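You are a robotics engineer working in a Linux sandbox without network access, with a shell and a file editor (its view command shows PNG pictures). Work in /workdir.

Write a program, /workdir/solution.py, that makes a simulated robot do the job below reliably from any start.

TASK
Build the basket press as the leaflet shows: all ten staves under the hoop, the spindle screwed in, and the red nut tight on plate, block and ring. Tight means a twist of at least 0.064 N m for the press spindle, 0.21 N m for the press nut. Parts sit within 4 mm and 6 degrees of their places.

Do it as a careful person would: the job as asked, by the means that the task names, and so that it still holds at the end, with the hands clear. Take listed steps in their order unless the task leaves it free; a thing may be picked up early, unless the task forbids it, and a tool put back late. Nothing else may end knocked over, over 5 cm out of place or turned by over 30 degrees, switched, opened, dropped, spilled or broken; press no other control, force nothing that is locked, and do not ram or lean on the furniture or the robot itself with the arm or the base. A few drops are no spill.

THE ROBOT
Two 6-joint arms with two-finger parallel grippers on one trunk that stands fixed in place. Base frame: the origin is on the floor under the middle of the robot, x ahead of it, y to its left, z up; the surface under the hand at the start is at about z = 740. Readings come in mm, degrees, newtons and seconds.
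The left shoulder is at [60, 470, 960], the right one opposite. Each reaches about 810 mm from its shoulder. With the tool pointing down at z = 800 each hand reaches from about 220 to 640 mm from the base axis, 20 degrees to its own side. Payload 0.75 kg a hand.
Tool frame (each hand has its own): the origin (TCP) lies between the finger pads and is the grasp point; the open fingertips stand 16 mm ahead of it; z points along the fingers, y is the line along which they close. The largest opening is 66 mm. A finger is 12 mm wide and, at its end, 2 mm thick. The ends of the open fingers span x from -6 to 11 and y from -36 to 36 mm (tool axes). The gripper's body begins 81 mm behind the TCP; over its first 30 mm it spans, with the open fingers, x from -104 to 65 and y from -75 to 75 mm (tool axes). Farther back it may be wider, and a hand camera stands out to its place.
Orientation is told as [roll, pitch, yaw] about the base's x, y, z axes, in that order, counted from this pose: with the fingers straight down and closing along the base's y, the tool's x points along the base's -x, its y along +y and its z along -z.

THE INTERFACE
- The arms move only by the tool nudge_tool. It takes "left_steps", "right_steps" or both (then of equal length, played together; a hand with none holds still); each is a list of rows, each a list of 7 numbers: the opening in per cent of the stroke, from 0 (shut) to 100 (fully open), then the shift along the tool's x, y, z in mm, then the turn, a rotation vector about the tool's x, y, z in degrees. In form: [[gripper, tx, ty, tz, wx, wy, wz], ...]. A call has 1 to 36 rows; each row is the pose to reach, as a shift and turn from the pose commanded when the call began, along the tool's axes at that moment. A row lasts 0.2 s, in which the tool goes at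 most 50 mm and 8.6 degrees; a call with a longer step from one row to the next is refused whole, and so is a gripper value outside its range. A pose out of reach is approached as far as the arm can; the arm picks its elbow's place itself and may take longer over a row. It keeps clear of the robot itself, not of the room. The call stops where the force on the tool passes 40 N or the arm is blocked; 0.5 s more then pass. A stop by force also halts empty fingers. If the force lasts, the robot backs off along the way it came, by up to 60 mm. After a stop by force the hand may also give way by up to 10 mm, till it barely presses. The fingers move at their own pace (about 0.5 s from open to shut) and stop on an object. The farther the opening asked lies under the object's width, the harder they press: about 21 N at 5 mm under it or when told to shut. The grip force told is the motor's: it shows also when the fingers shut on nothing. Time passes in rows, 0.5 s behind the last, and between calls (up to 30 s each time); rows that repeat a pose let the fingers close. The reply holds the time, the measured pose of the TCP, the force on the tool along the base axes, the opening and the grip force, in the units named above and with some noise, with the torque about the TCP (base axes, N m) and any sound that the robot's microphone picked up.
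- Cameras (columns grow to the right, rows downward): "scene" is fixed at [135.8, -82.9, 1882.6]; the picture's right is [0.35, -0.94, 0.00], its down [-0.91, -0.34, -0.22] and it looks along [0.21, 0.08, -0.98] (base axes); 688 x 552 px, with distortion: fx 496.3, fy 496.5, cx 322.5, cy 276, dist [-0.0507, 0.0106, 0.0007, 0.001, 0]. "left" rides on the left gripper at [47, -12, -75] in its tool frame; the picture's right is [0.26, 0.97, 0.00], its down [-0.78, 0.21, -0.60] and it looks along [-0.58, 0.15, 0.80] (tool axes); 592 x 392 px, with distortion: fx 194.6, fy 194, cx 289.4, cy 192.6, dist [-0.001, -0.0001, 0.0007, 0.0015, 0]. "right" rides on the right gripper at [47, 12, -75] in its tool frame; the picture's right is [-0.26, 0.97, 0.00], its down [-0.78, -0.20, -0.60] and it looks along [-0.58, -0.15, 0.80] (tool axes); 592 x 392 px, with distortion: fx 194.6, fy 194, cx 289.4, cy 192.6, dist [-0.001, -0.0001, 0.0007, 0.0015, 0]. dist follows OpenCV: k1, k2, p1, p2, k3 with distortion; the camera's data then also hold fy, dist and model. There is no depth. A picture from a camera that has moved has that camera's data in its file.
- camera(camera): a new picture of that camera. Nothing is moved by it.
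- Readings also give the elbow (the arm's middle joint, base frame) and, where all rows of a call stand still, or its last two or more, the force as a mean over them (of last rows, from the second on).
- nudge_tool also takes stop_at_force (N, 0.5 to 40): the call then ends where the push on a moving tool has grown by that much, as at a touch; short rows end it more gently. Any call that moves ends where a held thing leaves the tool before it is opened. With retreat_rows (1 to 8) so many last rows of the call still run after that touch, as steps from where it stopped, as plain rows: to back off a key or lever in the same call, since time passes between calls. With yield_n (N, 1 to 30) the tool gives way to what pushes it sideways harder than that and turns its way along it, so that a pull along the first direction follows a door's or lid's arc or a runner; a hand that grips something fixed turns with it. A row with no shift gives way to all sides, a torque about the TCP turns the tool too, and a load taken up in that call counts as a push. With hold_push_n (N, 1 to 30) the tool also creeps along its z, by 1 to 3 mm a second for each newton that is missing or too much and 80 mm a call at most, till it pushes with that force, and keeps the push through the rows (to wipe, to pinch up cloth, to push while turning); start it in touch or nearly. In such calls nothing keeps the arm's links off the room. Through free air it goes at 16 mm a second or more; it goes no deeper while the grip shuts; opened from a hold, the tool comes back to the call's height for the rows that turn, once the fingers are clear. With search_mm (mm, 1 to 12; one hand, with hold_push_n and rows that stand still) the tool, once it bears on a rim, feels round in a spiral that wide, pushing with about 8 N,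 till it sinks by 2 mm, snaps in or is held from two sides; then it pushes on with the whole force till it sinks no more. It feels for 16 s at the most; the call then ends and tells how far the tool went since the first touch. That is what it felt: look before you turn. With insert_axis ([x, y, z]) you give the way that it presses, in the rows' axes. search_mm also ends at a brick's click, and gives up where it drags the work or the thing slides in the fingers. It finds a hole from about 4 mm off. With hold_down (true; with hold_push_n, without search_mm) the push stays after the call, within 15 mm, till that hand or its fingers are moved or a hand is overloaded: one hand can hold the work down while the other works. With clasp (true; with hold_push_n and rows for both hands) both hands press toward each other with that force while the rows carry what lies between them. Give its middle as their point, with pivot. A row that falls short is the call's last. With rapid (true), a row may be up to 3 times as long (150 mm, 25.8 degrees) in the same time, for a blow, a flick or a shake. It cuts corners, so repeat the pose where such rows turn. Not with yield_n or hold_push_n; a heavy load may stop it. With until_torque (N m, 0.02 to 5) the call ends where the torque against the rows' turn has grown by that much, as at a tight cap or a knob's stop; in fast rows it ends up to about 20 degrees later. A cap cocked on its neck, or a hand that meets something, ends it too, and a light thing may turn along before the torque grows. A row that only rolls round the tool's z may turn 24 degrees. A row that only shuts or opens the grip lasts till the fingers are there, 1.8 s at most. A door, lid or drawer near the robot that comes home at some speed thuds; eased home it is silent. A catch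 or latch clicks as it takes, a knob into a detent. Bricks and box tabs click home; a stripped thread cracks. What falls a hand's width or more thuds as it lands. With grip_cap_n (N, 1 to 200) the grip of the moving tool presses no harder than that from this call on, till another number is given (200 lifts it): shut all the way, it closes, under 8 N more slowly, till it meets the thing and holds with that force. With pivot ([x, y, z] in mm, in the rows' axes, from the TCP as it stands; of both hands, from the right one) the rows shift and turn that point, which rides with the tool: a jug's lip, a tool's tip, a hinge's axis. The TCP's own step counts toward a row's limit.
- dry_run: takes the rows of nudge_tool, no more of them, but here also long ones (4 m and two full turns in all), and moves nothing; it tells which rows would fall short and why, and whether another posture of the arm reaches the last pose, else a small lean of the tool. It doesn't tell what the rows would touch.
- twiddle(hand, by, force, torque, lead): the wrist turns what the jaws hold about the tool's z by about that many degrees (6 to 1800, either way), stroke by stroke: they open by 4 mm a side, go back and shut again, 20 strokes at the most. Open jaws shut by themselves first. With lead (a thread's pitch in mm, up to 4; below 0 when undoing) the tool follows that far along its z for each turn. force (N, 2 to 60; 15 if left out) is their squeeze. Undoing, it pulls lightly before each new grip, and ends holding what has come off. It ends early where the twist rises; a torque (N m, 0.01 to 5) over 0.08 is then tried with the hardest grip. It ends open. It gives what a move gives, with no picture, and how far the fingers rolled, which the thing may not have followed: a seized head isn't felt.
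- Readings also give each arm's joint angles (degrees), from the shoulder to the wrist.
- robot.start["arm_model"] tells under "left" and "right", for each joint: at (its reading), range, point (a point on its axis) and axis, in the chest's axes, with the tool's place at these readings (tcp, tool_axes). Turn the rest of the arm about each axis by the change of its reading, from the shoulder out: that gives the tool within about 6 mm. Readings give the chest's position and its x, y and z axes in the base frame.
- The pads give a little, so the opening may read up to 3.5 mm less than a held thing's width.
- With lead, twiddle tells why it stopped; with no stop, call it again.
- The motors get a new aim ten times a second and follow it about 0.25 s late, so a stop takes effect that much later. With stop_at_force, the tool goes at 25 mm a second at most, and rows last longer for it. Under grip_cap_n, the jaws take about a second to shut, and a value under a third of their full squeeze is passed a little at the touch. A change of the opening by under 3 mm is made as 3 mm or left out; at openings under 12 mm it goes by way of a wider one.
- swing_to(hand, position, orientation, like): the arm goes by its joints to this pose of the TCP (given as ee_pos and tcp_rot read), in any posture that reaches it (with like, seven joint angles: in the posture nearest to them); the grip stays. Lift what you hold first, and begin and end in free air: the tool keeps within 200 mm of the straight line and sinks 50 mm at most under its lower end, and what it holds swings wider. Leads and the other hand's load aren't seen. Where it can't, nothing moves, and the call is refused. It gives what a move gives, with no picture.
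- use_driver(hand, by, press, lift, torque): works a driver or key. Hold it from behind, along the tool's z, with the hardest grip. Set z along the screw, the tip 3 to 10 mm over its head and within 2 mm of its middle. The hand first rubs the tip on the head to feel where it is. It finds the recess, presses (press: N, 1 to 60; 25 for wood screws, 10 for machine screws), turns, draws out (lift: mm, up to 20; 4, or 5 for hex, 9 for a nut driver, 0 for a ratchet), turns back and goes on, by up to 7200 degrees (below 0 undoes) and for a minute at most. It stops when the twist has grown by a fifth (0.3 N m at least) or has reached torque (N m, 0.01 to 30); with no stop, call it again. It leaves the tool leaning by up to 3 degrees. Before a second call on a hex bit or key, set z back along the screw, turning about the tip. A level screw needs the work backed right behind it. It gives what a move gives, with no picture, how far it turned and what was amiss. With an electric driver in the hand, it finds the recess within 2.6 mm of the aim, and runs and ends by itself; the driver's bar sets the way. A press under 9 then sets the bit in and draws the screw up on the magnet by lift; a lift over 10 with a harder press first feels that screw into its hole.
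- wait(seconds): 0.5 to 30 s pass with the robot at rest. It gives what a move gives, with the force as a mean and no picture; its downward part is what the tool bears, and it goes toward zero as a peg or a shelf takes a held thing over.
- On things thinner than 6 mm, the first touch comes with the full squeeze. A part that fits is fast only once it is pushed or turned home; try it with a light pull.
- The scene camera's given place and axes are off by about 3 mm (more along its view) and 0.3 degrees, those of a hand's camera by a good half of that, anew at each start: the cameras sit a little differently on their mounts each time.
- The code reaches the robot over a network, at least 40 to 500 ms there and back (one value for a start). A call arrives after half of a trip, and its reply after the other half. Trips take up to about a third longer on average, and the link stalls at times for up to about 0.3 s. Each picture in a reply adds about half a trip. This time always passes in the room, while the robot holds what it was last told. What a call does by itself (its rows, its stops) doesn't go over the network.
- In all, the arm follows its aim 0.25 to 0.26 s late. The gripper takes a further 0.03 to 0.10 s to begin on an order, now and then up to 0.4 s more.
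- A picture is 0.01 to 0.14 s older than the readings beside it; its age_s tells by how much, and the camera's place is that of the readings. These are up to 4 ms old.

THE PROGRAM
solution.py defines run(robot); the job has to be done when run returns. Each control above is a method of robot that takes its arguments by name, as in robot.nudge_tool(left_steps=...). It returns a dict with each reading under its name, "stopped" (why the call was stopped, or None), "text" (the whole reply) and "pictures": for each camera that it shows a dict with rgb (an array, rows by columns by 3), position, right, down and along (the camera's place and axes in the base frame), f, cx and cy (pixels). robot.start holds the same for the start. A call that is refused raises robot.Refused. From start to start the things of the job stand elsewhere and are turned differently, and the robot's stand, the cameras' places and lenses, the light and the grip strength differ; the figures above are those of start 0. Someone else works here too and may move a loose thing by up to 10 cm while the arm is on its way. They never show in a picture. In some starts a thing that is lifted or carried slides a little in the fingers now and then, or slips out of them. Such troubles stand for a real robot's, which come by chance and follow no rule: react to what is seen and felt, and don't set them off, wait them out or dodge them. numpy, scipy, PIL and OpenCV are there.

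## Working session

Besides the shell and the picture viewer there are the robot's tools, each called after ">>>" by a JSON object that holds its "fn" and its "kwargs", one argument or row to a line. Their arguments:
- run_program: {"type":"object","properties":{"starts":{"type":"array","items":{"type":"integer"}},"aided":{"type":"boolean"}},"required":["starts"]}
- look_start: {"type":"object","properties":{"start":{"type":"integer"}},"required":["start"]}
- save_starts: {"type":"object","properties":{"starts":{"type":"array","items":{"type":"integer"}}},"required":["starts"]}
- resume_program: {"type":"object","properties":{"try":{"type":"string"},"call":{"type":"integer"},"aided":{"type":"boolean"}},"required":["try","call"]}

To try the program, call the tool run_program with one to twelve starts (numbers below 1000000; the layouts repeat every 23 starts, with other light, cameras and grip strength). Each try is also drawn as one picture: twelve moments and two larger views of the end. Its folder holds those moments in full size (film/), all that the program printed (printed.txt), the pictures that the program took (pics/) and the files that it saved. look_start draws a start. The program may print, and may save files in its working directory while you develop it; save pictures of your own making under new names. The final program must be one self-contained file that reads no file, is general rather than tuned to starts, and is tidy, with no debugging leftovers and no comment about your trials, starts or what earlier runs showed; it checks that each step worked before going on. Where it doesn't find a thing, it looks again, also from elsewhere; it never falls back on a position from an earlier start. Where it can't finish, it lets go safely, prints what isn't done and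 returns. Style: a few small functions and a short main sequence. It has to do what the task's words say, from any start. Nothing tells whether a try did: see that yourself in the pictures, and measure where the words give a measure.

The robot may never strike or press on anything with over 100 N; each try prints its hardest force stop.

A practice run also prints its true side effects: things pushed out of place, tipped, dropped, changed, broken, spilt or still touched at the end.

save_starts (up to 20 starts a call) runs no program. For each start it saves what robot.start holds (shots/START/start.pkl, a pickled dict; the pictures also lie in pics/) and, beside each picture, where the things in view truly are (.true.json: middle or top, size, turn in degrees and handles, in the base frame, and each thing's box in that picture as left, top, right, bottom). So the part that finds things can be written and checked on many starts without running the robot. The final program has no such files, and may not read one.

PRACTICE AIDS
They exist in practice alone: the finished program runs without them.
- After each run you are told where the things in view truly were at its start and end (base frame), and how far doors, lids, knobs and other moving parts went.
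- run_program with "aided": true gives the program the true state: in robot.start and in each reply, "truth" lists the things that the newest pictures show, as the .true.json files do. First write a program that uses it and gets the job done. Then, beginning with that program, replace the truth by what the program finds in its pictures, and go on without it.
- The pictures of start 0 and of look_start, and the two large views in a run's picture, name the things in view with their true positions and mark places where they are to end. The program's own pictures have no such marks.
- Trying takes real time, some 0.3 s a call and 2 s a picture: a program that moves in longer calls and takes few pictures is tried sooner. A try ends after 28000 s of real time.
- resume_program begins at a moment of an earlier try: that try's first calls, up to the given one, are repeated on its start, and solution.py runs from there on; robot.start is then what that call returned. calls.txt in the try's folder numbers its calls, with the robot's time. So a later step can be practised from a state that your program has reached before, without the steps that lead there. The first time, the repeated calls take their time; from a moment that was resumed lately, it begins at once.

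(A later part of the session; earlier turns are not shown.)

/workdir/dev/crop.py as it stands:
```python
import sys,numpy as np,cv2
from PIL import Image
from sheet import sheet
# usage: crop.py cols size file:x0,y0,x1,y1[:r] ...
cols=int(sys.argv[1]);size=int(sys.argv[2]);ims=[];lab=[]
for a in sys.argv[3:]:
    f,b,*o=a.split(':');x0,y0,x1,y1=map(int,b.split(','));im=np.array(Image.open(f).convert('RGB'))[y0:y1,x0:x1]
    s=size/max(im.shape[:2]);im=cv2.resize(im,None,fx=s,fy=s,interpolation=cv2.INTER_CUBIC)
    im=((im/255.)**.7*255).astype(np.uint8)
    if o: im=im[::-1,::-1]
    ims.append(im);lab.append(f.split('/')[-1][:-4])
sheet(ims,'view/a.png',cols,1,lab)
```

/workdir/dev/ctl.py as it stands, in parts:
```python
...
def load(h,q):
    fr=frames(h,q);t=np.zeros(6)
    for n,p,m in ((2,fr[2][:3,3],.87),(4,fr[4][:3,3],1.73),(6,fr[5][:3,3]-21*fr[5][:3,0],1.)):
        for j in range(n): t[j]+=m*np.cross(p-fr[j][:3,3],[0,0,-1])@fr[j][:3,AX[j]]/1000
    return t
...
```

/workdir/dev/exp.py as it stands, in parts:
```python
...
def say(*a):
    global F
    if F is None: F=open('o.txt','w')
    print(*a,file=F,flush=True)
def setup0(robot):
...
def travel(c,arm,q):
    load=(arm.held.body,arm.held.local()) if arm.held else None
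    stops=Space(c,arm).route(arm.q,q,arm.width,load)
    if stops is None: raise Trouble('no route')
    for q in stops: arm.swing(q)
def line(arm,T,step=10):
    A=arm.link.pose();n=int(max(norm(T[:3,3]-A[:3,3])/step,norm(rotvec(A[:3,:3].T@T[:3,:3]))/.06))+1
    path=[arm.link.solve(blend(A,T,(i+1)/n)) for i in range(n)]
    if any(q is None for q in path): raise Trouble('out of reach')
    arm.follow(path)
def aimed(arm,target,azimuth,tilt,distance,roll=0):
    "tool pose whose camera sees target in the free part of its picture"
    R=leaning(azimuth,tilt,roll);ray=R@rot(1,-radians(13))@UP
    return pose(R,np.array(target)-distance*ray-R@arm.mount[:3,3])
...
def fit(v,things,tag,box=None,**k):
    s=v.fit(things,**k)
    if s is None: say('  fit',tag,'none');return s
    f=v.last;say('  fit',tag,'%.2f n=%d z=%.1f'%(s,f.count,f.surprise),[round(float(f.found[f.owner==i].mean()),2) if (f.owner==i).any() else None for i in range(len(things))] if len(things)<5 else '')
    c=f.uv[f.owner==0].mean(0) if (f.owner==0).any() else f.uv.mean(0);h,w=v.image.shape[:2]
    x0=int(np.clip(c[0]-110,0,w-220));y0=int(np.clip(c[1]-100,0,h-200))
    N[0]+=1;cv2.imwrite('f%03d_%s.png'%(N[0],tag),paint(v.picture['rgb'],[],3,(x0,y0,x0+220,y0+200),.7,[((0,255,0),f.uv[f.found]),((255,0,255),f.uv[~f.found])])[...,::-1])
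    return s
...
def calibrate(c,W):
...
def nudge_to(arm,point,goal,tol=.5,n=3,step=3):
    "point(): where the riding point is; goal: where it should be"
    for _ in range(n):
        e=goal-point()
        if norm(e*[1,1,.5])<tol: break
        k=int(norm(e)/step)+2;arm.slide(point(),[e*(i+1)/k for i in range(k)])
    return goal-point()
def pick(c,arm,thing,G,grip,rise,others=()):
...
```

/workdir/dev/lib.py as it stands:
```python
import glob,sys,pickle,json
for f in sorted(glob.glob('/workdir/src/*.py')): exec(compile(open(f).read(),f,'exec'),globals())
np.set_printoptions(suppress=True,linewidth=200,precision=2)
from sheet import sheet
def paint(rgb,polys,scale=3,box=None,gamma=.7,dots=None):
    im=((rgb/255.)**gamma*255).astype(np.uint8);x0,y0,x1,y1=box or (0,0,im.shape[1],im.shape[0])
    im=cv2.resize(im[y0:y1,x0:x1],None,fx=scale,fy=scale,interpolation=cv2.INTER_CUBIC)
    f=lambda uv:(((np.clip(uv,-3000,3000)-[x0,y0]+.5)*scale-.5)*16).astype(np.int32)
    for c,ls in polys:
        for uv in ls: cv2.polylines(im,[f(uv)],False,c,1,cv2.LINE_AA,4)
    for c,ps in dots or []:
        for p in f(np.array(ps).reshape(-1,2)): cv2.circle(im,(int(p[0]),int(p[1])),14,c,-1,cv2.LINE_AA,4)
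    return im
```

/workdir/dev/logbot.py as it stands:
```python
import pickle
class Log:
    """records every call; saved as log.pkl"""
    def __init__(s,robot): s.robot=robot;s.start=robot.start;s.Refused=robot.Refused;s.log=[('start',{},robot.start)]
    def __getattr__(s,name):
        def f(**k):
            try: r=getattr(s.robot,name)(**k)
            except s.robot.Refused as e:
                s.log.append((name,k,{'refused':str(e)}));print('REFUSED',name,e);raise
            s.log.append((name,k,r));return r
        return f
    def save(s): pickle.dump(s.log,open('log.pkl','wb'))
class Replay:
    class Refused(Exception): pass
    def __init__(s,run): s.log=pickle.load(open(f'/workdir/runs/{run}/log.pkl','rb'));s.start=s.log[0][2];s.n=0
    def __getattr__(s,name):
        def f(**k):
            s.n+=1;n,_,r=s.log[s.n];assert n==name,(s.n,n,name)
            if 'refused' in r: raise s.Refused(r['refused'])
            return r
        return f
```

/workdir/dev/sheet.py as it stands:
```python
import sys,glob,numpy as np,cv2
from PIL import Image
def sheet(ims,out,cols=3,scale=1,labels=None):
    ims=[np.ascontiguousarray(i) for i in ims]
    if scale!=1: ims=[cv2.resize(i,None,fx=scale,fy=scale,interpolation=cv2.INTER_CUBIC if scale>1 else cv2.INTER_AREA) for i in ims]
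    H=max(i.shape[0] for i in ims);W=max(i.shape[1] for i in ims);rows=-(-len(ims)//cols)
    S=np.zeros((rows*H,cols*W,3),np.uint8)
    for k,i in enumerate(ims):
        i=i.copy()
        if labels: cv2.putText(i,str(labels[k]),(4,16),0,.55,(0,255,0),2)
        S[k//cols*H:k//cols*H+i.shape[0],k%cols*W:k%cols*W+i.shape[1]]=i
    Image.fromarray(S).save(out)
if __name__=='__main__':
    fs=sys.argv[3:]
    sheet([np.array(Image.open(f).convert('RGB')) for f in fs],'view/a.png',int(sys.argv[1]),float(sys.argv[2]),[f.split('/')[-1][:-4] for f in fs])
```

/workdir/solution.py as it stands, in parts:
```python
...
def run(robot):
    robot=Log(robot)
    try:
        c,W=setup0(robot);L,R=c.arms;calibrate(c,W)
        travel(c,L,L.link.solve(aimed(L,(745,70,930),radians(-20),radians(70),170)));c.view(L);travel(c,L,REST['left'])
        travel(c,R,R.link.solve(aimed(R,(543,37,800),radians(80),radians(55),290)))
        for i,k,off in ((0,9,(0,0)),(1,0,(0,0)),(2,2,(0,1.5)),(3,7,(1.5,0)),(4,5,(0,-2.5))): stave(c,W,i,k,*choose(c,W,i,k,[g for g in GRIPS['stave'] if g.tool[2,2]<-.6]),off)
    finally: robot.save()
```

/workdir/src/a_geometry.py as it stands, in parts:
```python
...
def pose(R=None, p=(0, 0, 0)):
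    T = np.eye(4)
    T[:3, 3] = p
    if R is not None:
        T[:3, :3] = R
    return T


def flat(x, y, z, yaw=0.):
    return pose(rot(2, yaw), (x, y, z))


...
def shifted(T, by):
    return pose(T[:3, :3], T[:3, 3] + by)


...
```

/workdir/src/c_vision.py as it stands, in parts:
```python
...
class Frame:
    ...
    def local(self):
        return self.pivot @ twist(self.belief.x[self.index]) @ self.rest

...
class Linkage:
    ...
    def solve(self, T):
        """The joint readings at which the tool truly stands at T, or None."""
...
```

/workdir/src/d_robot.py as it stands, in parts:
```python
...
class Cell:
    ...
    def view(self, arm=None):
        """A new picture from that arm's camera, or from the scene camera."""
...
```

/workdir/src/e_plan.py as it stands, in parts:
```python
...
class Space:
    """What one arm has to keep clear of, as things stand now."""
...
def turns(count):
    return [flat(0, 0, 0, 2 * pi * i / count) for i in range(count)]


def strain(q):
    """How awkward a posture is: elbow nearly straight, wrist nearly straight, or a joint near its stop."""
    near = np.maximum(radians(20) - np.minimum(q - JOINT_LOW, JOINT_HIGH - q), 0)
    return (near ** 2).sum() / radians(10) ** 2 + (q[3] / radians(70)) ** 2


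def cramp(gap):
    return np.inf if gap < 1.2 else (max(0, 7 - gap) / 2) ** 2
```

```bash
cd /workdir && sed -i "s/((0,9,(0,0)),(1,0,(0,0)),(2,2,(0,1.5)),(3,7,(1.5,0)),(4,5,(0,-2.5)))/((0,9,(0,0)),(1,1,(0,0)),(2,7,(0,1.5)),(3,3,(1.5,0)),(4,5,(0,-2.5)))/" solution.py && python3 dev/fake.py; grep  "choose\|out\|leave" /tmp/fake/o.txt | head -40
```

```text
calls 121 pics 61 sim 222.40000000000038 cpu 9.021422863006592
choose 0 9 7.921975335480159 28 40.00000000000001 -0.6427876096865393
pick out [ 0.  0. 50.] gap 3.4788351197343452
  lift out [-3.33  9.58 21.75]
place 9 out [ 0.  0. 24.]
  leave [ 0.  0. 50.]
choose 1 1 1.546344116145784 10 29.999999999999993 -0.49999999999999994
pick out [ 0.  0. 50.] gap 4.867350222471451
  lift out [-2.35  9.87 21.75]
place 1 out [ 0.  0. 24.]
  leave [ 0.  0. 50.]
choose 2 7 2.5051437474922276 10 40.00000000000001 -0.6427876096865393
pick out [ 0.  0. 50.] gap 4.929337475514742
  lift out [ 0.27 15.43 18.38]
place 7 out [ 0.  0. 24.]
  leave [ 0.  0. 50.]
choose 3 3 1.3327477570569328 10 19.999999999999993 -0.3420201433256687
pick out [ 0.  0. 50.] gap 4.924926648711134
  lift out [-0.59 10.13 21.75]
place 3 out [ 0.  0. 24.]
  leave [ 0.  0. 50.]
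choose 4 5 1.171915730083112 10 19.999999999999993 -0.3420201433256687
pick out [ 0.  0. 50.] gap 4.924926648711254
  lift out [ 0.  0. 24.]
place 5 out [ 0.  0. 24.]
  leave [-12.19 -17.26  45.32]
```

>>> {"fn": "run_program", "kwargs": {
  "starts": [0]
}}

```text
start 0: the program ran to its end; ended at 259 s after 207 calls; force stops 0; side effects: none; picture: runs/016_start0/film.png
truly, at the start (base frame, mm): oak stave middle [404.0, 340.0, 800.0], turned -91.0 degrees; oak stave middle [404.0, 298.0, 800.0], turned -91.0 degrees; oak stave middle [403.0, 256.0, 800.0], turned -91.0 degrees; oak stave middle [403.0, 214.0, 800.0], turned -91.0 degrees; oak stave middle [402.0, 172.0, 800.0], turned -91.0 degrees; oak stave middle [484.0, 340.0, 800.0], turned -91.0 degrees; oak stave middle [484.0, 298.0, 800.0], turned -91.0 degrees; oak stave middle [483.0, 256.0, 800.0], turned -91.0 degrees; oak stave middle [483.0, 214.0, 800.0], turned -91.0 degrees; oak stave middle [482.0, 172.0, 800.0], turned -91.0 degrees; basket hoop middle [598.0, -126.0, 749.0], turned -75.0 degrees; press plate middle [739.0, -366.0, 784.0], turned -80.0 degrees; pressure block middle [306.0, -347.0, 751.0], turned -99.0 degrees; thrust ring middle [333.0, -151.0, 745.0], turned -152.0 degrees; press spindle middle [482.0, -315.0, 819.0], turned -93.0 degrees; press nut middle [407.0, 50.0, 753.0], turned 139.0 degrees
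truly, at the end (base frame, mm): oak stave middle [592.0, 1.0, 832.0], turned -126.0 degrees; oak stave middle [591.0, 69.0, 832.0], turned 126.0 degrees; oak stave middle [527.0, -20.0, 832.0], turned -18.0 degrees; oak stave middle [527.0, 90.0, 832.0], turned -162.0 degrees; oak stave middle [487.0, 35.0, 832.0], turned 90.0 degrees; oak stave middle [484.0, 340.0, 800.0], turned -91.0 degrees; oak stave middle [483.0, 298.0, 800.0], turned -91.0 degrees; oak stave middle [483.0, 256.0, 800.0], turned -91.0 degrees; oak stave middle [482.0, 214.0, 800.0], turned -91.0 degrees; oak stave middle [482.0, 172.0, 800.0], turned -91.0 degrees; basket hoop middle [598.0, -126.0, 749.0], turned -75.0 degrees; press plate middle [739.0, -366.0, 784.0], turned -80.0 degrees; pressure block middle [306.0, -347.0, 751.0], turned -99.0 degrees; thrust ring middle [333.0, -151.0, 745.0], turned -152.0 degrees; press spindle middle [482.0, -315.0, 819.0], turned -93.0 degrees; press nut middle [407.0, 50.0, 753.0], turned 139.0 degrees
```

```bash
cd /workdir && cat runs/016_start0/o.txt | head -120
```

```text
  fit scene 0.81 n=116 z=2.6 [0.81]
  fit cal 0.69 n=133 z=1.6 [0.69]
  fit calst 0.67 n=44 z=1.8 
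  fit cal 0.75 n=152 z=2.7 [0.75]
  fit calst 0.66 n=105 z=1.5 
  fit cal 0.69 n=124 z=1.6 [0.69]
  fit calst 0.58 n=32 z=2.2 
  fit cal 0.80 n=163 z=2.3 [0.8]
  fit calst 0.69 n=133 z=2.3 
choose 0 9 8.159984734096602 28 40.00000000000001 -0.6427876096865393
pick out [ 0.  0. 50.] gap 3.4672831463025915
  fit pre 0.73 n=245 z=4.3 
  fit near 0.70 n=195 z=3.4 
  at [0.04 0.35 0.92] [ 0.62 -0.35  0.68 -0.81 -0.4  -0.3 ]
  width 27.2 [-0.5   0.08 -0.75  0.96  0.51  0.14]
  lift out [-3.31  9.59 21.75]
  fit held 0.94 n=76 z=3.6 [0.94]
  inhand [-0.39  0.42 -1.04  1.21 -0.58 -0.94]
place 9 out [ 0.  0. 24.]
  fit far 0.87 n=99 z=2.3 [0.82, 1.0]
  fit hover 0.86 n=104 z=1.7 [0.8, 0.97]
  err [-0.68 -1.31 26.16 -0.28 -0.02  0.09]
  fit hover 0.90 n=119 z=0.8 [0.89, 0.92]
  err [-0.49 -2.33 20.18 -0.85  0.03  0.14]
  fit hover 0.86 n=112 z=0.9 [0.81, 0.94]
  err own [ 0.11 -0.27 20.75 -0.48  0.01  0.09]
  fit obs 0.61 n=126 z=2.1 [0.74, 0.58]
  err obs [-0.15 -0.77 21.27 -0.72  0.04  0.01]
  down 18 [-0.27  0.28 14.87 -0.7  -0.04  0.07]
  down 15 [ 0.98  0.42 14.58 -0.66 -0.02  0.01]
  down 12 [ 0.45 -2.06  8.93 -1.15 -0.14 -0.  ]
  down 8 [-0.3  -0.9   7.79 -0.87 -0.13 -0.09]
  down 4 [-0.11  0.6   5.55 -0.76 -0.14 -0.1 ]
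  down 0 [-0.23 -0.23  0.03 -0.85 -0.14 -0.16]
  down -3 [-0.12  0.45 -3.56 -0.81 -0.17 -0.13]
  fit in 0.88 n=137 z=1.2 [0.81, 0.92]
  err own [ 0.24  0.19 -4.11 -0.73 -0.14 -0.14]
  leave [-26.22  17.83  38.66]
  fit after 0.89 n=126 z=1.3 [0.78, 0.97]
  fit afterobs 0.63 n=130 z=2.2 [0.73, 0.61]
  final [-0.16  0.15 -0.37 -0.69 -0.09  0.12]
choose 1 1 1.5204324933385462 10 29.999999999999993 -0.49999999999999994
pick out [ 0.  0. 50.] gap 4.865888326048877
  fit pre 0.59 n=95 z=1.8 
  fit near 0.52 n=123 z=3.1 
  at [ 0.03 -1.17  0.39] [-0.82  0.05  0.92  0.04 -0.17 -0.11]
  width 9.1 [ 0.79  0.8  -0.27 -0.15  0.18 -0.2 ]
  lift out [ 6.03  8.15 21.75]
  fit held 0.93 n=57 z=1.8 [0.93]
  inhand [ 1.48 -0.06 -1.28 -0.47  0.44  0.44]
place 1 out [ 0.  0. 24.]
  fit far 0.88 n=135 z=1.2 [0.74, 0.97]
  fit hover 0.83 n=146 z=0.8 [0.65, 0.93]
  err [ 0.45 -0.11 25.17  0.17  0.37  0.27]
  fit hover 0.82 n=145 z=1.0 [0.63, 0.93]
  err [-0.37  0.67 22.86 -0.    0.23  0.14]
  fit hover 0.83 n=150 z=0.6 [0.63, 0.93]
  err own [ 1.42  0.12 22.24  0.15 -0.17  0.04]
  fit obs 0.63 n=123 z=1.1 [0.61, 0.63]
  err obs [ 1.52 -0.52 22.33  0.13 -0.43 -0.07]
  down 18 [-0.86 -0.5  18.87  0.26 -0.15  0.06]
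  down 15 [-0.56 -0.72 14.09  0.22 -0.21  0.11]
  down 12 [ 0.74 -0.62 11.75  0.25 -0.41 -0.08]
  down 8 [ 0.76 -0.8   8.8   0.22 -0.36  0.05]
  down 4 [ 0.47 -1.33  4.48  0.14 -0.21  0.28]
  down 0 [-0.93 -1.02  1.06  0.04  0.15  0.29]
  down -3 [-1.6  -1.31  1.   -0.03  0.4   0.28]
  fit in 0.80 n=146 z=1.0 [0.51, 0.89]
  err own [-0.56 -0.82  1.1  -0.07  0.45  0.26]
  leave [ 0.  0. 50.]
  fit after 0.88 n=125 z=1.6 [0.77, 0.94]
  fit afterobs 0.57 n=109 z=1.1 [0.19, 0.63]
  final [ 0.08  0.   -0.93 -0.48  0.99 -0.1 ]
choose 2 7 2.502623995067458 10 40.00000000000001 -0.6427876096865393
pick out [ 0.  0. 50.] gap 4.92151050377807
  fit pre 0.68 n=200 z=3.2 
  fit near 0.74 n=217 z=2.9 
  at [-1.49  0.15 -0.36] [-0.33  1.49 -0.19  0.43 -0.23 -0.3 ]
  width 9.1 [ 0.28 -1.4   0.13 -0.44  0.22  0.3 ]
  lift out [ 0.33 15.53 18.3 ]
  fit held 0.85 n=55 z=1.2 [0.85]
  inhand [ 0.34 -0.25 -0.08 -0.28  0.44  0.31]
place 7 out [ 0.  0. 24.]
  fit far 0.91 n=148 z=1.1 [0.83, 0.97]
  fit hover 0.90 n=171 z=0.7 [0.83, 0.94]
  err [-0.6  -0.04 25.13 -0.04 -0.05  0.13]
  fit hover 0.90 n=171 z=0.9 [0.82, 0.94]
  err [ 0.36  1.05 23.87  0.14  0.31  0.1 ]
  fit hover 0.86 n=166 z=0.8 [0.8, 0.89]
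  err own [-1.06  1.13 20.01  0.41  0.92 -0.15]
  fit obs 0.67 n=125 z=1.6 [0.61, 0.69]
  err obs [ 1.75  1.8  19.85  0.52  0.21  0.12]
  down 18 [ 1.67  0.64 20.87  0.05  0.55 -0.32]
  down 15 [ 1.59  1.16 16.32  0.13  0.56 -0.06]
  down 12 [ 0.11  1.63 11.65  0.29  0.74 -0.41]
  down 8 [ 0.46  1.13 11.67  0.22  0.55 -0.26]
  down 4 [ 1.09 -0.23  9.11  0.18  0.15 -0.44]
  down 0 [-1.06  0.75 -4.09  0.25  0.23 -0.53]
  down -3 [-1.7   1.19 -3.54  0.02  0.57 -0.33]
  fit in 0.72 n=150 z=1.0 [0.35, 0.83]
  err own [-2.11  1.31 -3.57  0.09  0.45 -0.31]
  leave [-21.08  -1.45  45.32]
  fit after 0.86 n=157 z=2.2 [0.71, 0.92]
  fit afterobs 0.64 n=116 z=2.1 [0.46, 0.7]
  final [-0.02 -0.04 -1.83 -0.66 -0.09 -0.44]
choose 3 3 1.2939615132465954 10 19.999999999999993 -0.3420201433256687
pick out [ 0.  0. 50.] gap 4.92414841146764
  fit pre 0.42 n=69 z=2.0 
  fit near 0.50 n=114 z=1.8 
  at [ 0.93 -0.16  0.31] [-0.04  0.93  0.34  0.04 -0.    0.03]
  width 9.0 [ 0.28 -0.47 -0.02 -0.06  0.12 -0.42]
  lift out [ 7.36  6.98 21.75]
  fit held 0.96 n=48 z=1.4 [0.96]
  inhand [ 0.69  0.1  -1.38  0.24  0.16  0.07]
place 3 out [ 0.  0. 24.]
  fit far 0.87 n=142 z=0.9 [0.75, 0.92]
  fit hover 0.93 n=162 z=1.5 [0.9, 0.94]
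  err [ 0.04  0.41 26.24 -0.19 -0.16 -0.03]
  fit hover 0.90 n=156 z=1.0 [0.86, 0.92]
  err [ 1.65  0.74 23.64 -0.39 -0.27  0.06]
```

```bash
cd /workdir && tail -22 runs/016_start0/o.txt | grep -v fit; ls runs/016_start0/pics | grep png | head -12 | tr '\n' ' '; R=runs/016_start0; f=$(ls $R/pics/*_left.png | sed -n 4p); python3 dev/crop.py 1 1100 $f:150,0,450,200:r; cp view/a.png view/b.png; python3 dev/sheet.py 4 .6 $R/f01[0-9]*.png $R/f02[01]*.png
```

```text
  err [ 0.69  0.1  27.22 -0.15 -0.09  0.24]
  err [ 0.67 -2.63 21.82  0.17 -0.15  0.04]
  err own [ 1.11 -3.18 20.07  0.29 -0.13  0.01]
  err obs [ 1.29 -2.61 20.24  0.96 -0.18  0.07]
  down 18 [-2.62 -3.28 19.76  0.21  0.02 -0.07]
  down 15 [-1.62 -4.51 19.29  0.24  0.1  -0.06]
  down 12 [-1.63 -3.39 16.17  0.55  0.32  0.19]
  down 8 [-2.01 -4.28 15.92  0.11  0.97  0.38]
  down 4 [ 0.18 -1.96  1.48  0.13  0.92  0.16]
  down 0 [-1.39 -1.87  1.35 -0.02  1.18  0.19]
  down -3 [-2.15 -3.    1.1  -0.19  1.52  0.13]
  err own [-0.66 -2.57  1.29 -0.35  1.52  0.13]
  leave [ 0.  0. 50.]
  final [ 0.17 -0.07 -0.5  -0.76  1.05  0.02]
000_left.png 000_right.png 000_scene.png 003_scene.png 005_right.png 007_right.png 011_left.png 013_left.png 017_left.png 024_left.png 026_left.png 032_left.png 
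```

View /workdir/view/b.png

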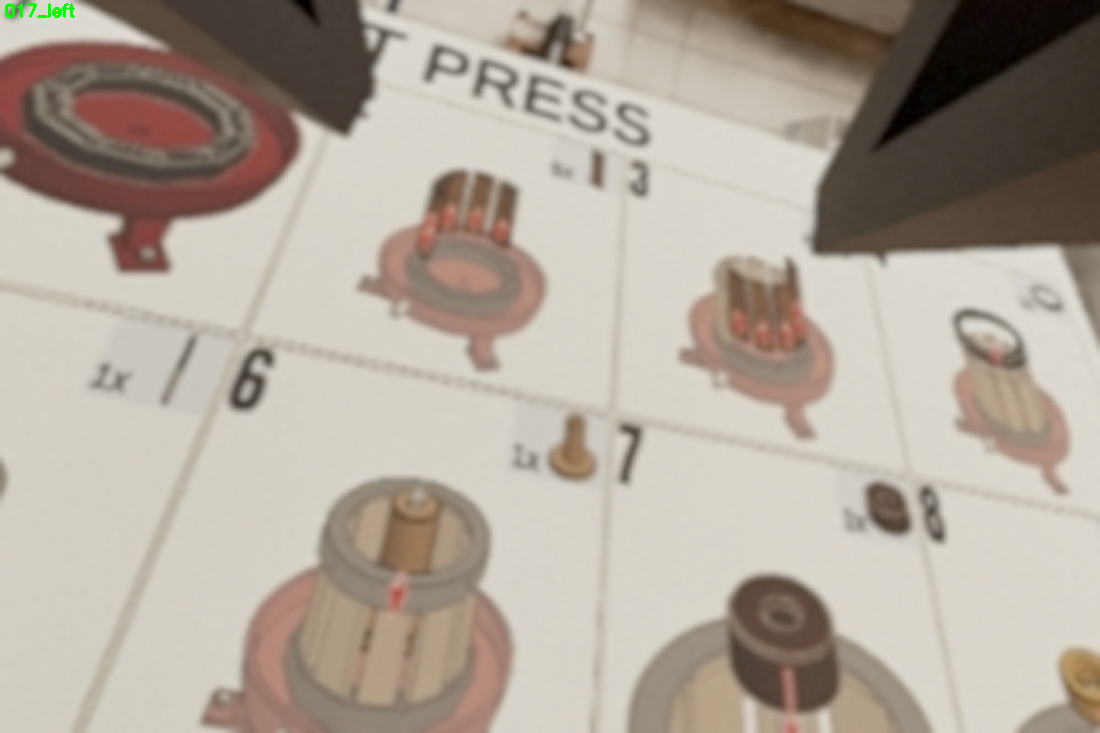

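View /workdir/view/a.png

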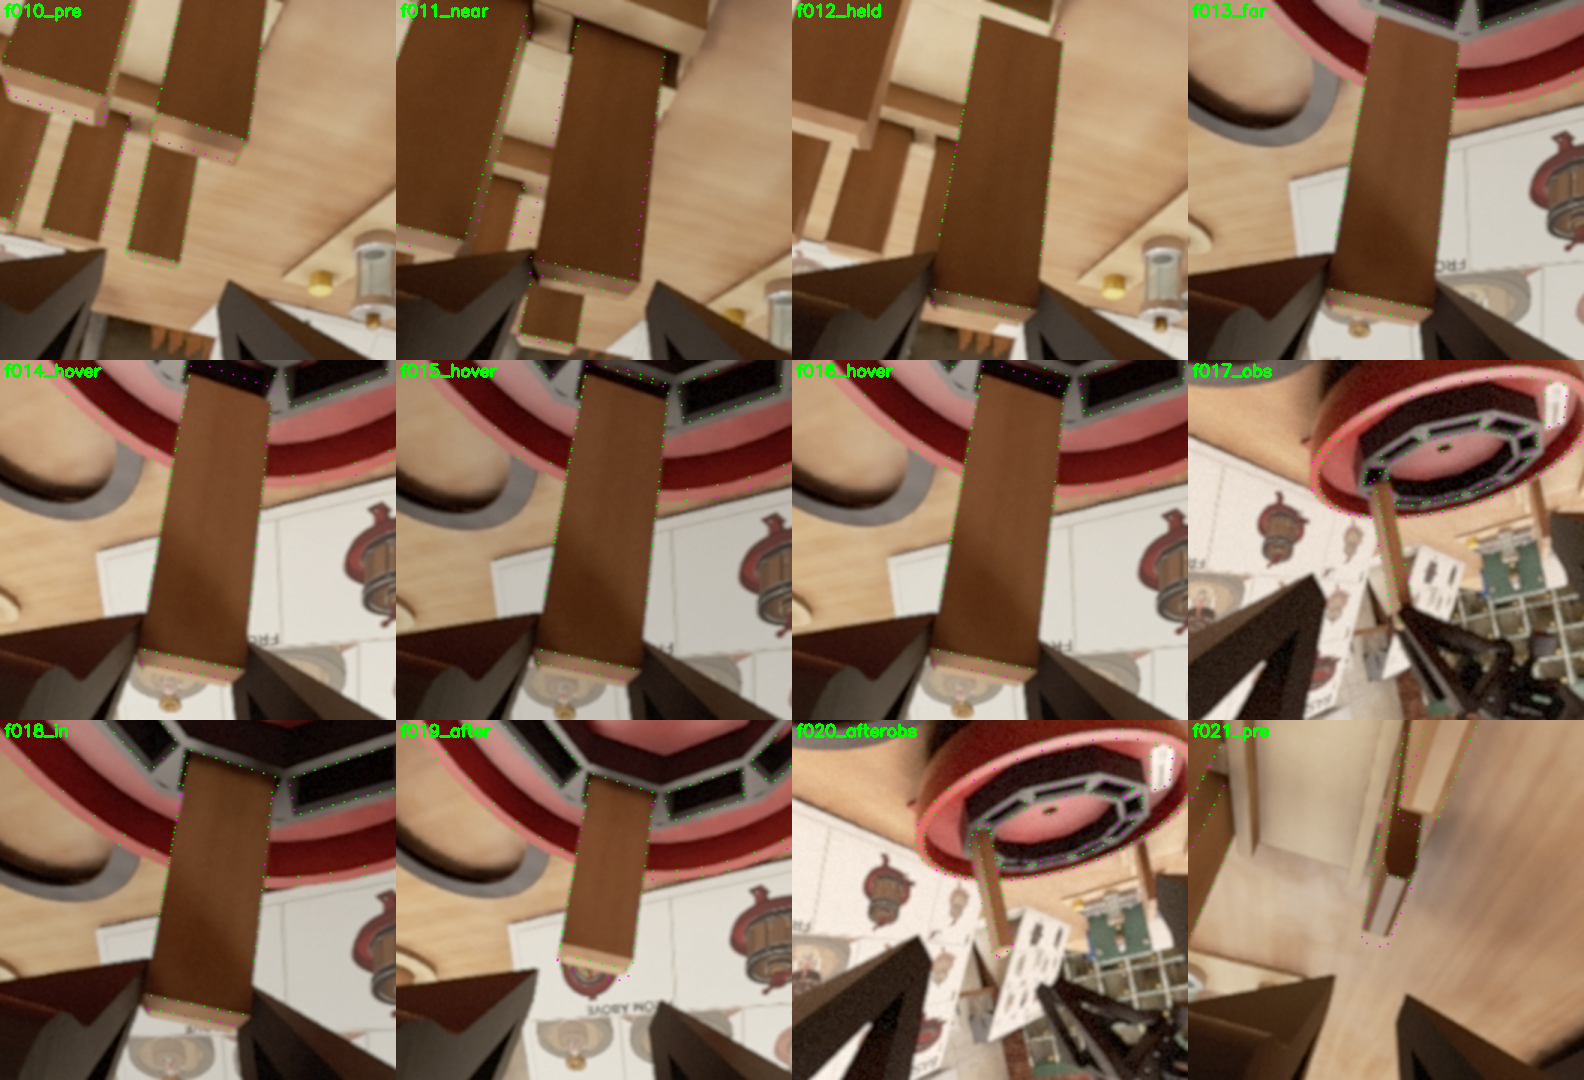

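```bash
cd /workdir && cat >> dev/exp.py <<'E'
def checkpoint(c,W,name):
    r=c.robot;c.robot=None;pickle.dump((c,W),open(name+'.ckpt','wb'));c.robot=r;say('CHECKPOINT',name,len(r.log)-1+getattr(r,'before',0))
def restore(robot,path,before):
    c,W=pickle.load(open('/workdir/runs/'+path+'.ckpt','rb'));c.robot=robot;robot.before=before
    for t in c.things: t.body=BODIES[t.kind]
    return c,W
def best(c,arm,thing,gs,at,seat,rise,hover,n=24,release=0):
    sp=Space(c,arm,False);sp2=Space(c,arm,False);out=(1e9,)
    for g in gs:
        cs=[]
        for T,h,h0 in ((at,rise,0),(seat,hover,release)):
            o=[]
            for t in turns(n):
                q2=arm.link.solve(shifted(T@t@g.tool,h*UP));q=None if q2 is None else arm.link.solve(shifted(T@t@g.tool,h0*UP))
                o.append((1e9 if q is None else strain(q2)+strain(q)+cramp(sp.gap(q,g.spread)),t))
            cs.append(min(o,key=lambda x:x[0]))
        if g.cost+cs[0][0]+cs[1][0]<out[0]: out=(g.cost+cs[0][0]+cs[1][0],g,cs[0][1]@g.tool,cs[1][1]@g.tool)
    say('choose',thing.kind,out[0],np.degrees(np.arccos(-out[1].tool[2,2])),out[1].tool[2,0]);return out[1:]
def feel(c,arm):
    r=next(r for n,k,r in c.robot.log[::-1] if 'left_ee_pos' in r)
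    return 'F %s T %s w %.1f %s'%(np.array(r[arm.side+'_contact_force']),np.array(r[arm.side+'_wrist_torque']),arm.width,[l for l in r['text'].split('\n') if 'sound' in l or 'hear' in l or 'stopped' in l])
E
cat > solution.py <<'E'
import sys;sys.path.insert(0,'/workdir/dev')
from exp import *
def run(robot):
    robot=Log(robot)
    try:
        c,W=setup0(robot);L,R=c.arms;calibrate(c,W);s=W['spindle'];base=W['base']
        seat=base.pose()@flat(0,0,FLOOR)
        g,G,G2=best(c,R,s,[g for g in GRIPS['spindle'] if abs(g.tool[2,0]+.766)<.01],s.pose(),seat,44,30)
        pick(c,R,s,G,g,44,[W['holder']])
        travel(c,L,L.link.solve(aimed(L,(543,37,850),radians(-20),radians(60),230)))
        tool=lambda h:shifted(base.pose()@flat(0,0,FLOOR)@G2@inv(G),h*UP)@inv(s.local())
        travel(c,R,R.link.solve(tool(50)));fit(c.view(R),[s,base],'far');fit(c.view(L),[s,base],'obs');line(R,tool(6))
        foot=lambda:s.pose()[:3,3];goal=lambda h:tf(base.pose(),(0,0,FLOOR+h))
        for h in (3,3):
            fit(c.view(R),[s,base],'own');say('  err',foot()-goal(0));fit(c.view(L),[s,base],'obs');say('  err',foot()-goal(0),s.pose()[:3,2])
            nudge_to(R,foot,goal(h))
        checkpoint(c,W,'hover')
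        for h in (0,-3,-6,-9,-12):
            nudge_to(R,foot,goal(h),.1,1);say('  down',h,foot()-goal(0),feel(c,R))
        fit(c.view(L),[s,base],'in');say('  err',foot()-goal(0))
        checkpoint(c,W,'in')
    finally: robot.save()
E
python3 dev/fake.py; grep  "choose\|out\|leave\|CHECK" /tmp/fake/o.txt
```

```text
choose spindle 2.4425858497427355 50.0 -0.766044443118978
pick out [ 25.63 -28.46  32.14] gap 8.225576405203169
  lift out [ 0.  0. 24.]Traceback (most recent call last):
  File "/workdir/dev/fake.py", line 40, in <module>
    runpy.run_path('/workdir/solution.py')['run'](f);print('calls',f.n,'pics',f.pics,'sim',f.t,'cpu',time.time()-t)
    ~~~~~~~~~~~~~~~~~~~~~~~~~~~~~~~~~~~~~~~~~~~~~^^^
  File "/workdir/solution.py", line 17, in run
    checkpoint(c,W,'hover')
    ~~~~~~~~~~^^^^^^^^^^^^^
  File "/workdir/dev/exp.py", line 79, in checkpoint
    r=c.robot;c.robot=None;pickle.dump((c,W),open(name+'.ckpt','wb'));c.robot=r;say('CHECKPOINT',name,len(r.log)-1+getattr(r,'before',0))
                                                                                                      ~~~~~~~~~~~~^~~~~~~~~~~~~~~~~~~~~~
TypeError: unsupported operand type(s) for +: 'int' and 'function'
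```

>>> {"fn": "run_program", "kwargs": {
  "starts": [0]
}}

```text
start 0: the program crashed; ended at 51 s after 39 calls; force stops 0; side effects: bp spindle is still touched; picture: runs/017_start0/film.png
truly, at the start (base frame, mm): oak stave middle [404.0, 340.0, 800.0], turned -91.0 degrees; oak stave middle [404.0, 298.0, 800.0], turned -91.0 degrees; oak stave middle [403.0, 256.0, 800.0], turned -91.0 degrees; oak stave middle [403.0, 214.0, 800.0], turned -91.0 degrees; oak stave middle [402.0, 172.0, 800.0], turned -91.0 degrees; oak stave middle [484.0, 340.0, 800.0], turned -91.0 degrees; oak stave middle [484.0, 298.0, 800.0], turned -91.0 degrees; oak stave middle [483.0, 256.0, 800.0], turned -91.0 degrees; oak stave middle [483.0, 214.0, 800.0], turned -91.0 degrees; oak stave middle [482.0, 172.0, 800.0], turned -91.0 degrees; basket hoop middle [598.0, -126.0, 749.0], turned -75.0 degrees; press plate middle [739.0, -366.0, 784.0], turned -80.0 degrees; pressure block middle [306.0, -347.0, 751.0], turned -99.0 degrees; thrust ring middle [333.0, -151.0, 745.0], turned -152.0 degrees; press spindle middle [482.0, -315.0, 819.0], turned -93.0 degrees; press nut middle [407.0, 50.0, 753.0], turned 139.0 degrees
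truly, at the end (base frame, mm): oak stave middle [404.0, 340.0, 800.0], turned -91.0 degrees; oak stave middle [404.0, 298.0, 800.0], turned -91.0 degrees; oak stave middle [403.0, 256.0, 800.0], turned -91.0 degrees; oak stave middle [403.0, 214.0, 800.0], turned -91.0 degrees; oak stave middle [402.0, 172.0, 800.0], turned -91.0 degrees; oak stave middle [484.0, 340.0, 800.0], turned -91.0 degrees; oak stave middle [484.0, 298.0, 800.0], turned -91.0 degrees; oak stave middle [483.0, 256.0, 800.0], turned -91.0 degrees; oak stave middle [483.0, 214.0, 800.0], turned -91.0 degrees; oak stave middle [482.0, 172.0, 800.0], turned -91.0 degrees; basket hoop middle [598.0, -126.0, 749.0], turned -75.0 degrees; press plate middle [739.0, -366.0, 784.0], turned -80.0 degrees; pressure block middle [306.0, -347.0, 751.0], turned -99.0 degrees; thrust ring middle [333.0, -151.0, 745.0], turned -152.0 degrees; press spindle middle [543.0, 36.0, 861.0], turned -165.0 degrees; press nut middle [407.0, 50.0, 753.0], turned 139.0 degrees
Traceback (most recent call last):
  File "solution.py", line 17, in run
    checkpoint(c,W,'hover')
    ~~~~~~~~~~^^^^^^^^^^^^^
  File "/workdir/dev/exp.py", line 79, in checkpoint
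    r=c.robot;c.robot=None;pickle.dump((c,W),open(name+'.ckpt','wb'));c.robot=r;say('CHECKPOINT',name,len(r.log)-1+getattr(r,'before',0))
                                                                                                      ~~~~~~~~~~~~^~~~~~~~~~~~~~~~~~~~~~
TypeError: unsupported operand type(s) for +: 'int' and 'function'
```

```bash
cd /workdir && tail -n +10 runs/017_start0/o.txt; tail -3 runs/017_start0/calls.txt; python3 dev/sheet.py 4 .6 runs/017_start0/f01*.png
```

```text
choose spindle 2.3587063959152905 50.0 -0.766044443118978
pick out [ 25.63 -28.46  32.14] gap 8.225079144866616
  fit pre 0.79 n=50 z=1.6 [0.94, 0.33]
  fit near 0.93 n=62 z=2.5 [0.97, 0.62]
  at [ 0.05 -0.54 -0.19] [-0.43 -0.32  0.21 -0.02 -0.37 -0.26]
  width 12.7 [ 1.22  0.17 -0.55 -0.09  0.37  0.33]
  lift out [ 0.  0. 24.]
  fit held 0.98 n=40 z=1.8 [0.98]
  inhand [ 0.52  0.18  0.3   0.25  0.39 -0.24]
  fit far 0.84 n=65 z=1.1 [0.76, 0.94]
  fit obs 0.68 n=136 z=3.1 [0.56, 0.71]
  fit own 0.87 n=118 z=2.7 [0.71, 0.95]
  err [-2.36  0.2   2.24]
  fit obs 0.67 n=132 z=1.8 [0.46, 0.72]
  err [-2.72 -0.23  2.49] [0. 0. 1.]
  fit own 0.88 n=118 z=0.8 [0.76, 0.93]
  err [-0.06 -1.13  1.69]
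  fit obs 0.71 n=144 z=0.6 [0.47, 0.77]
  err [-0.1  -1.19  1.74] [0.   0.01 1.  ]
37 48.8 s nudge_tool
38 50.0 s nudge_tool
39 51.1 s nudge_tool
```

View /workdir/view/a.png

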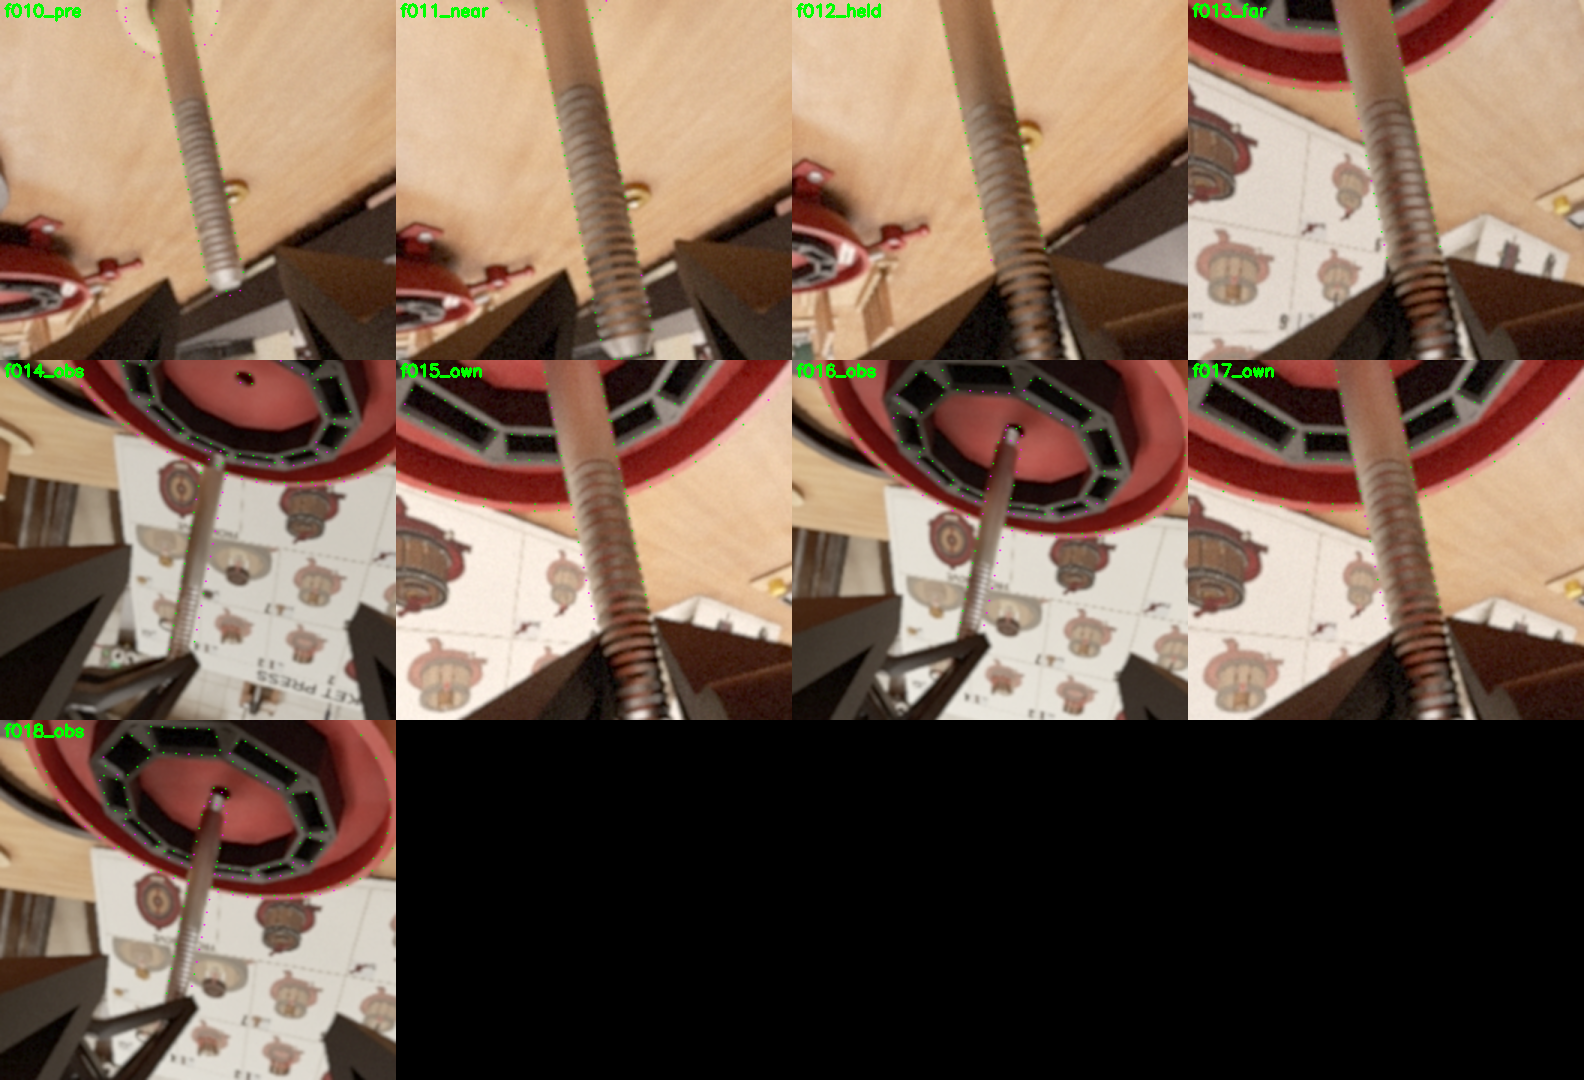

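```bash
cd /workdir && sed -i 's/s.log=\[(.start.,{},robot.start)\]$/s.log=[("start",{},robot.start)];s.before=0/' dev/logbot.py && cat > dev/rep.py <<'E'
"replays a run's log through solution.py offline (cwd /tmp/rep)"
import runpy,os,sys
from logbot import Replay
os.makedirs('/tmp/rep',exist_ok=True);os.chdir('/tmp/rep');os.system('rm -f /tmp/rep/*')
try: runpy.run_path('/workdir/solution.py')['run'](Replay(sys.argv[1]))
except IndexError: print('log ended')
E
python3 dev/rep.py 017_start0; tail -2 /tmp/rep/o.txt; cp /tmp/rep/hover.ckpt runs/017_start0/; ls runs/017_start0/pics | grep png | tail -9 | tr '\n' ' '; R=runs/017_start0/pics; S=runs/016_start0/pics; python3 dev/crop.py 4 440 $R/035_left.png:250,10,350,110 $R/029_left.png:250,20,350,120 $R/019_right.png:250,0,350,100 runs/008_start0/pics/150_left.png:230,110,310,190 $S/024_left.png:260,100,360,200 $S/026_left.png:280,130,380,230 runs/008_start0/pics/138_right.png:250,130,330,210 runs/008_start0/pics/093_right.png:230,10,330,110
```

```text
log ended
  err [-0.1  -1.19  1.74] [0.   0.01 1.  ]
CHECKPOINT hover 39
018_right.png 021_right.png 027_right.png 032_right.png 033_left.png 035_right.png 036_left.png 041_right.png 042_left.png Traceback (most recent call last):
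  File "/workdir/dev/crop.py", line 7, in <module>
    f,b,*o=a.split(':');x0,y0,x1,y1=map(int,b.split(','));im=np.array(Image.open(f).convert('RGB'))[y0:y1,x0:x1]
                                                                      ~~~~~~~~~~^^^
    fp = builtins.open(filename, "rb")
FileNotFoundError: [Errno 2] No such file or directory: 'runs/017_start0/pics/035_left.png'
```

```bash
cd /workdir && R=runs/017_start0/pics; S=runs/016_start0/pics; python3 dev/crop.py 4 440 $R/042_left.png:250,10,350,110 $R/033_left.png:250,20,350,120 $R/018_right.png:240,0,340,100 runs/008_start0/pics/150_left.png:230,110,310,190 $S/024_left.png:260,100,360,200 $S/026_left.png:280,130,380,230 runs/008_start0/pics/138_right.png:250,130,330,210 runs/008_start0/pics/093_right.png:230,10,330,110
```

```text
(no output)
```

View /workdir/view/a.png

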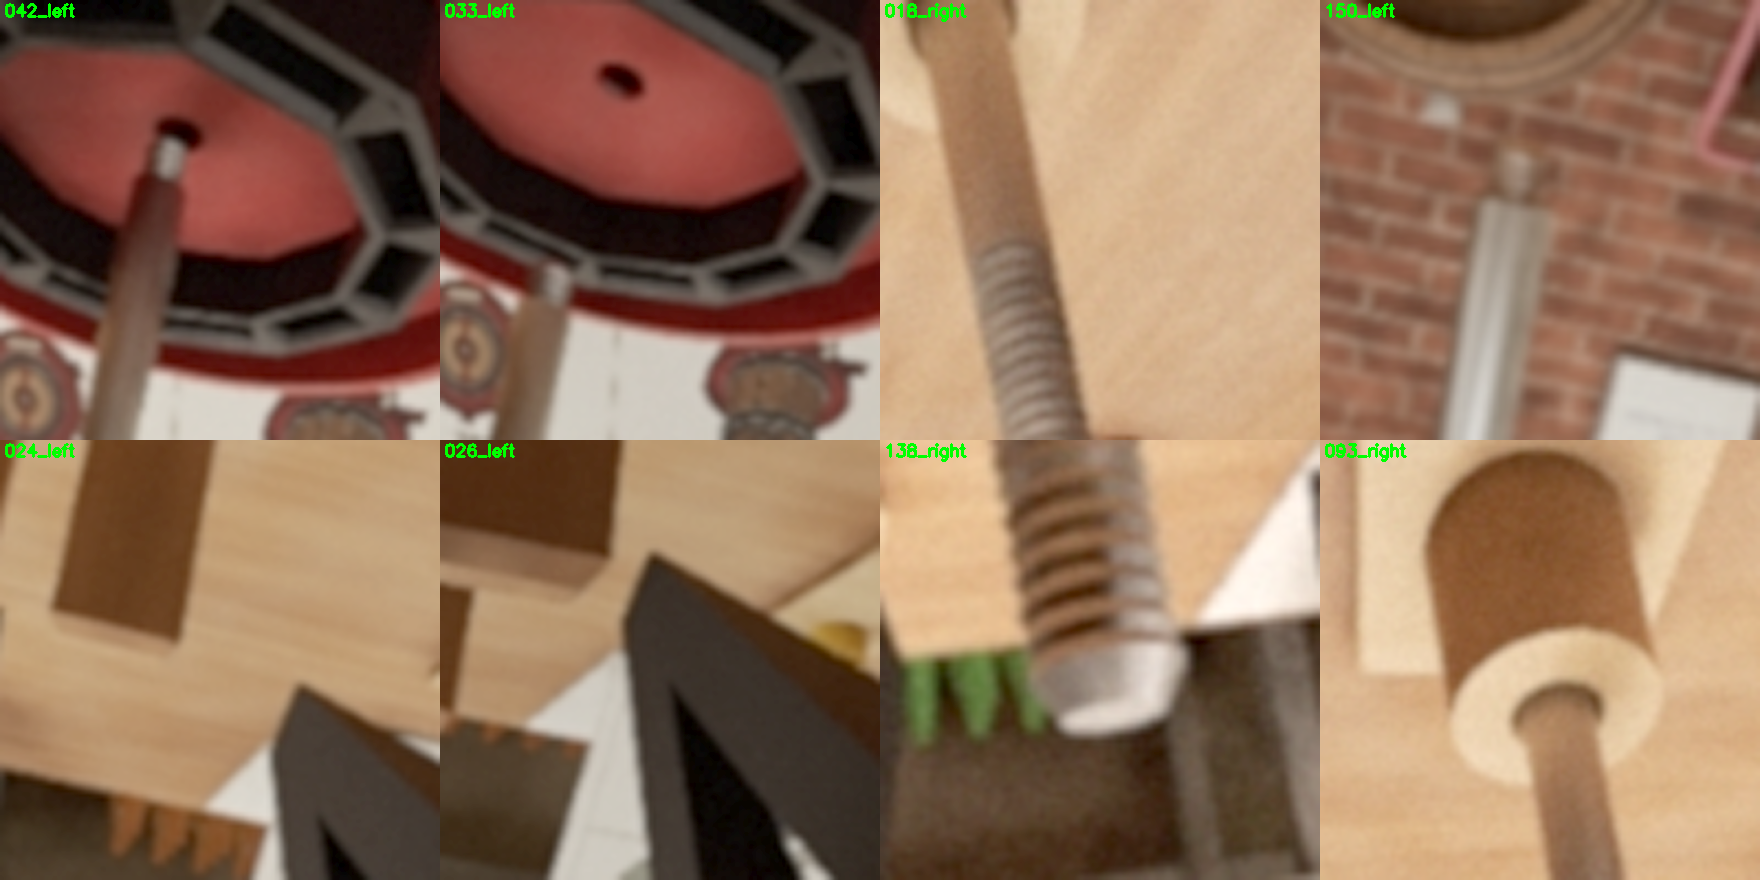

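```bash
cd /workdir && S=runs/016_start0/pics; ls $S | grep left.png | sed -n '14,32p' | tr '\n' ' '; set -- $(ls $S/*left.png | sed -n '14,18p;23,25p'); python3 dev/crop.py 4 440 $1:240,70,380,210 $2:240,70,380,210 $3:240,70,380,210 $4:240,70,380,210 $5:240,70,380,210 $6:240,70,380,210 $7:240,70,380,210 $8:240,70,380,210
```

```text
070_left.png 073_left.png 080_left.png 085_left.png 087_left.png 092_left.png 097_left.png 107_left.png 111_left.png 116_left.png 118_left.png 125_left.png 130_left.png 132_left.png 136_left.png 141_left.png 151_left.png 155_left.png 159_left.png 
```

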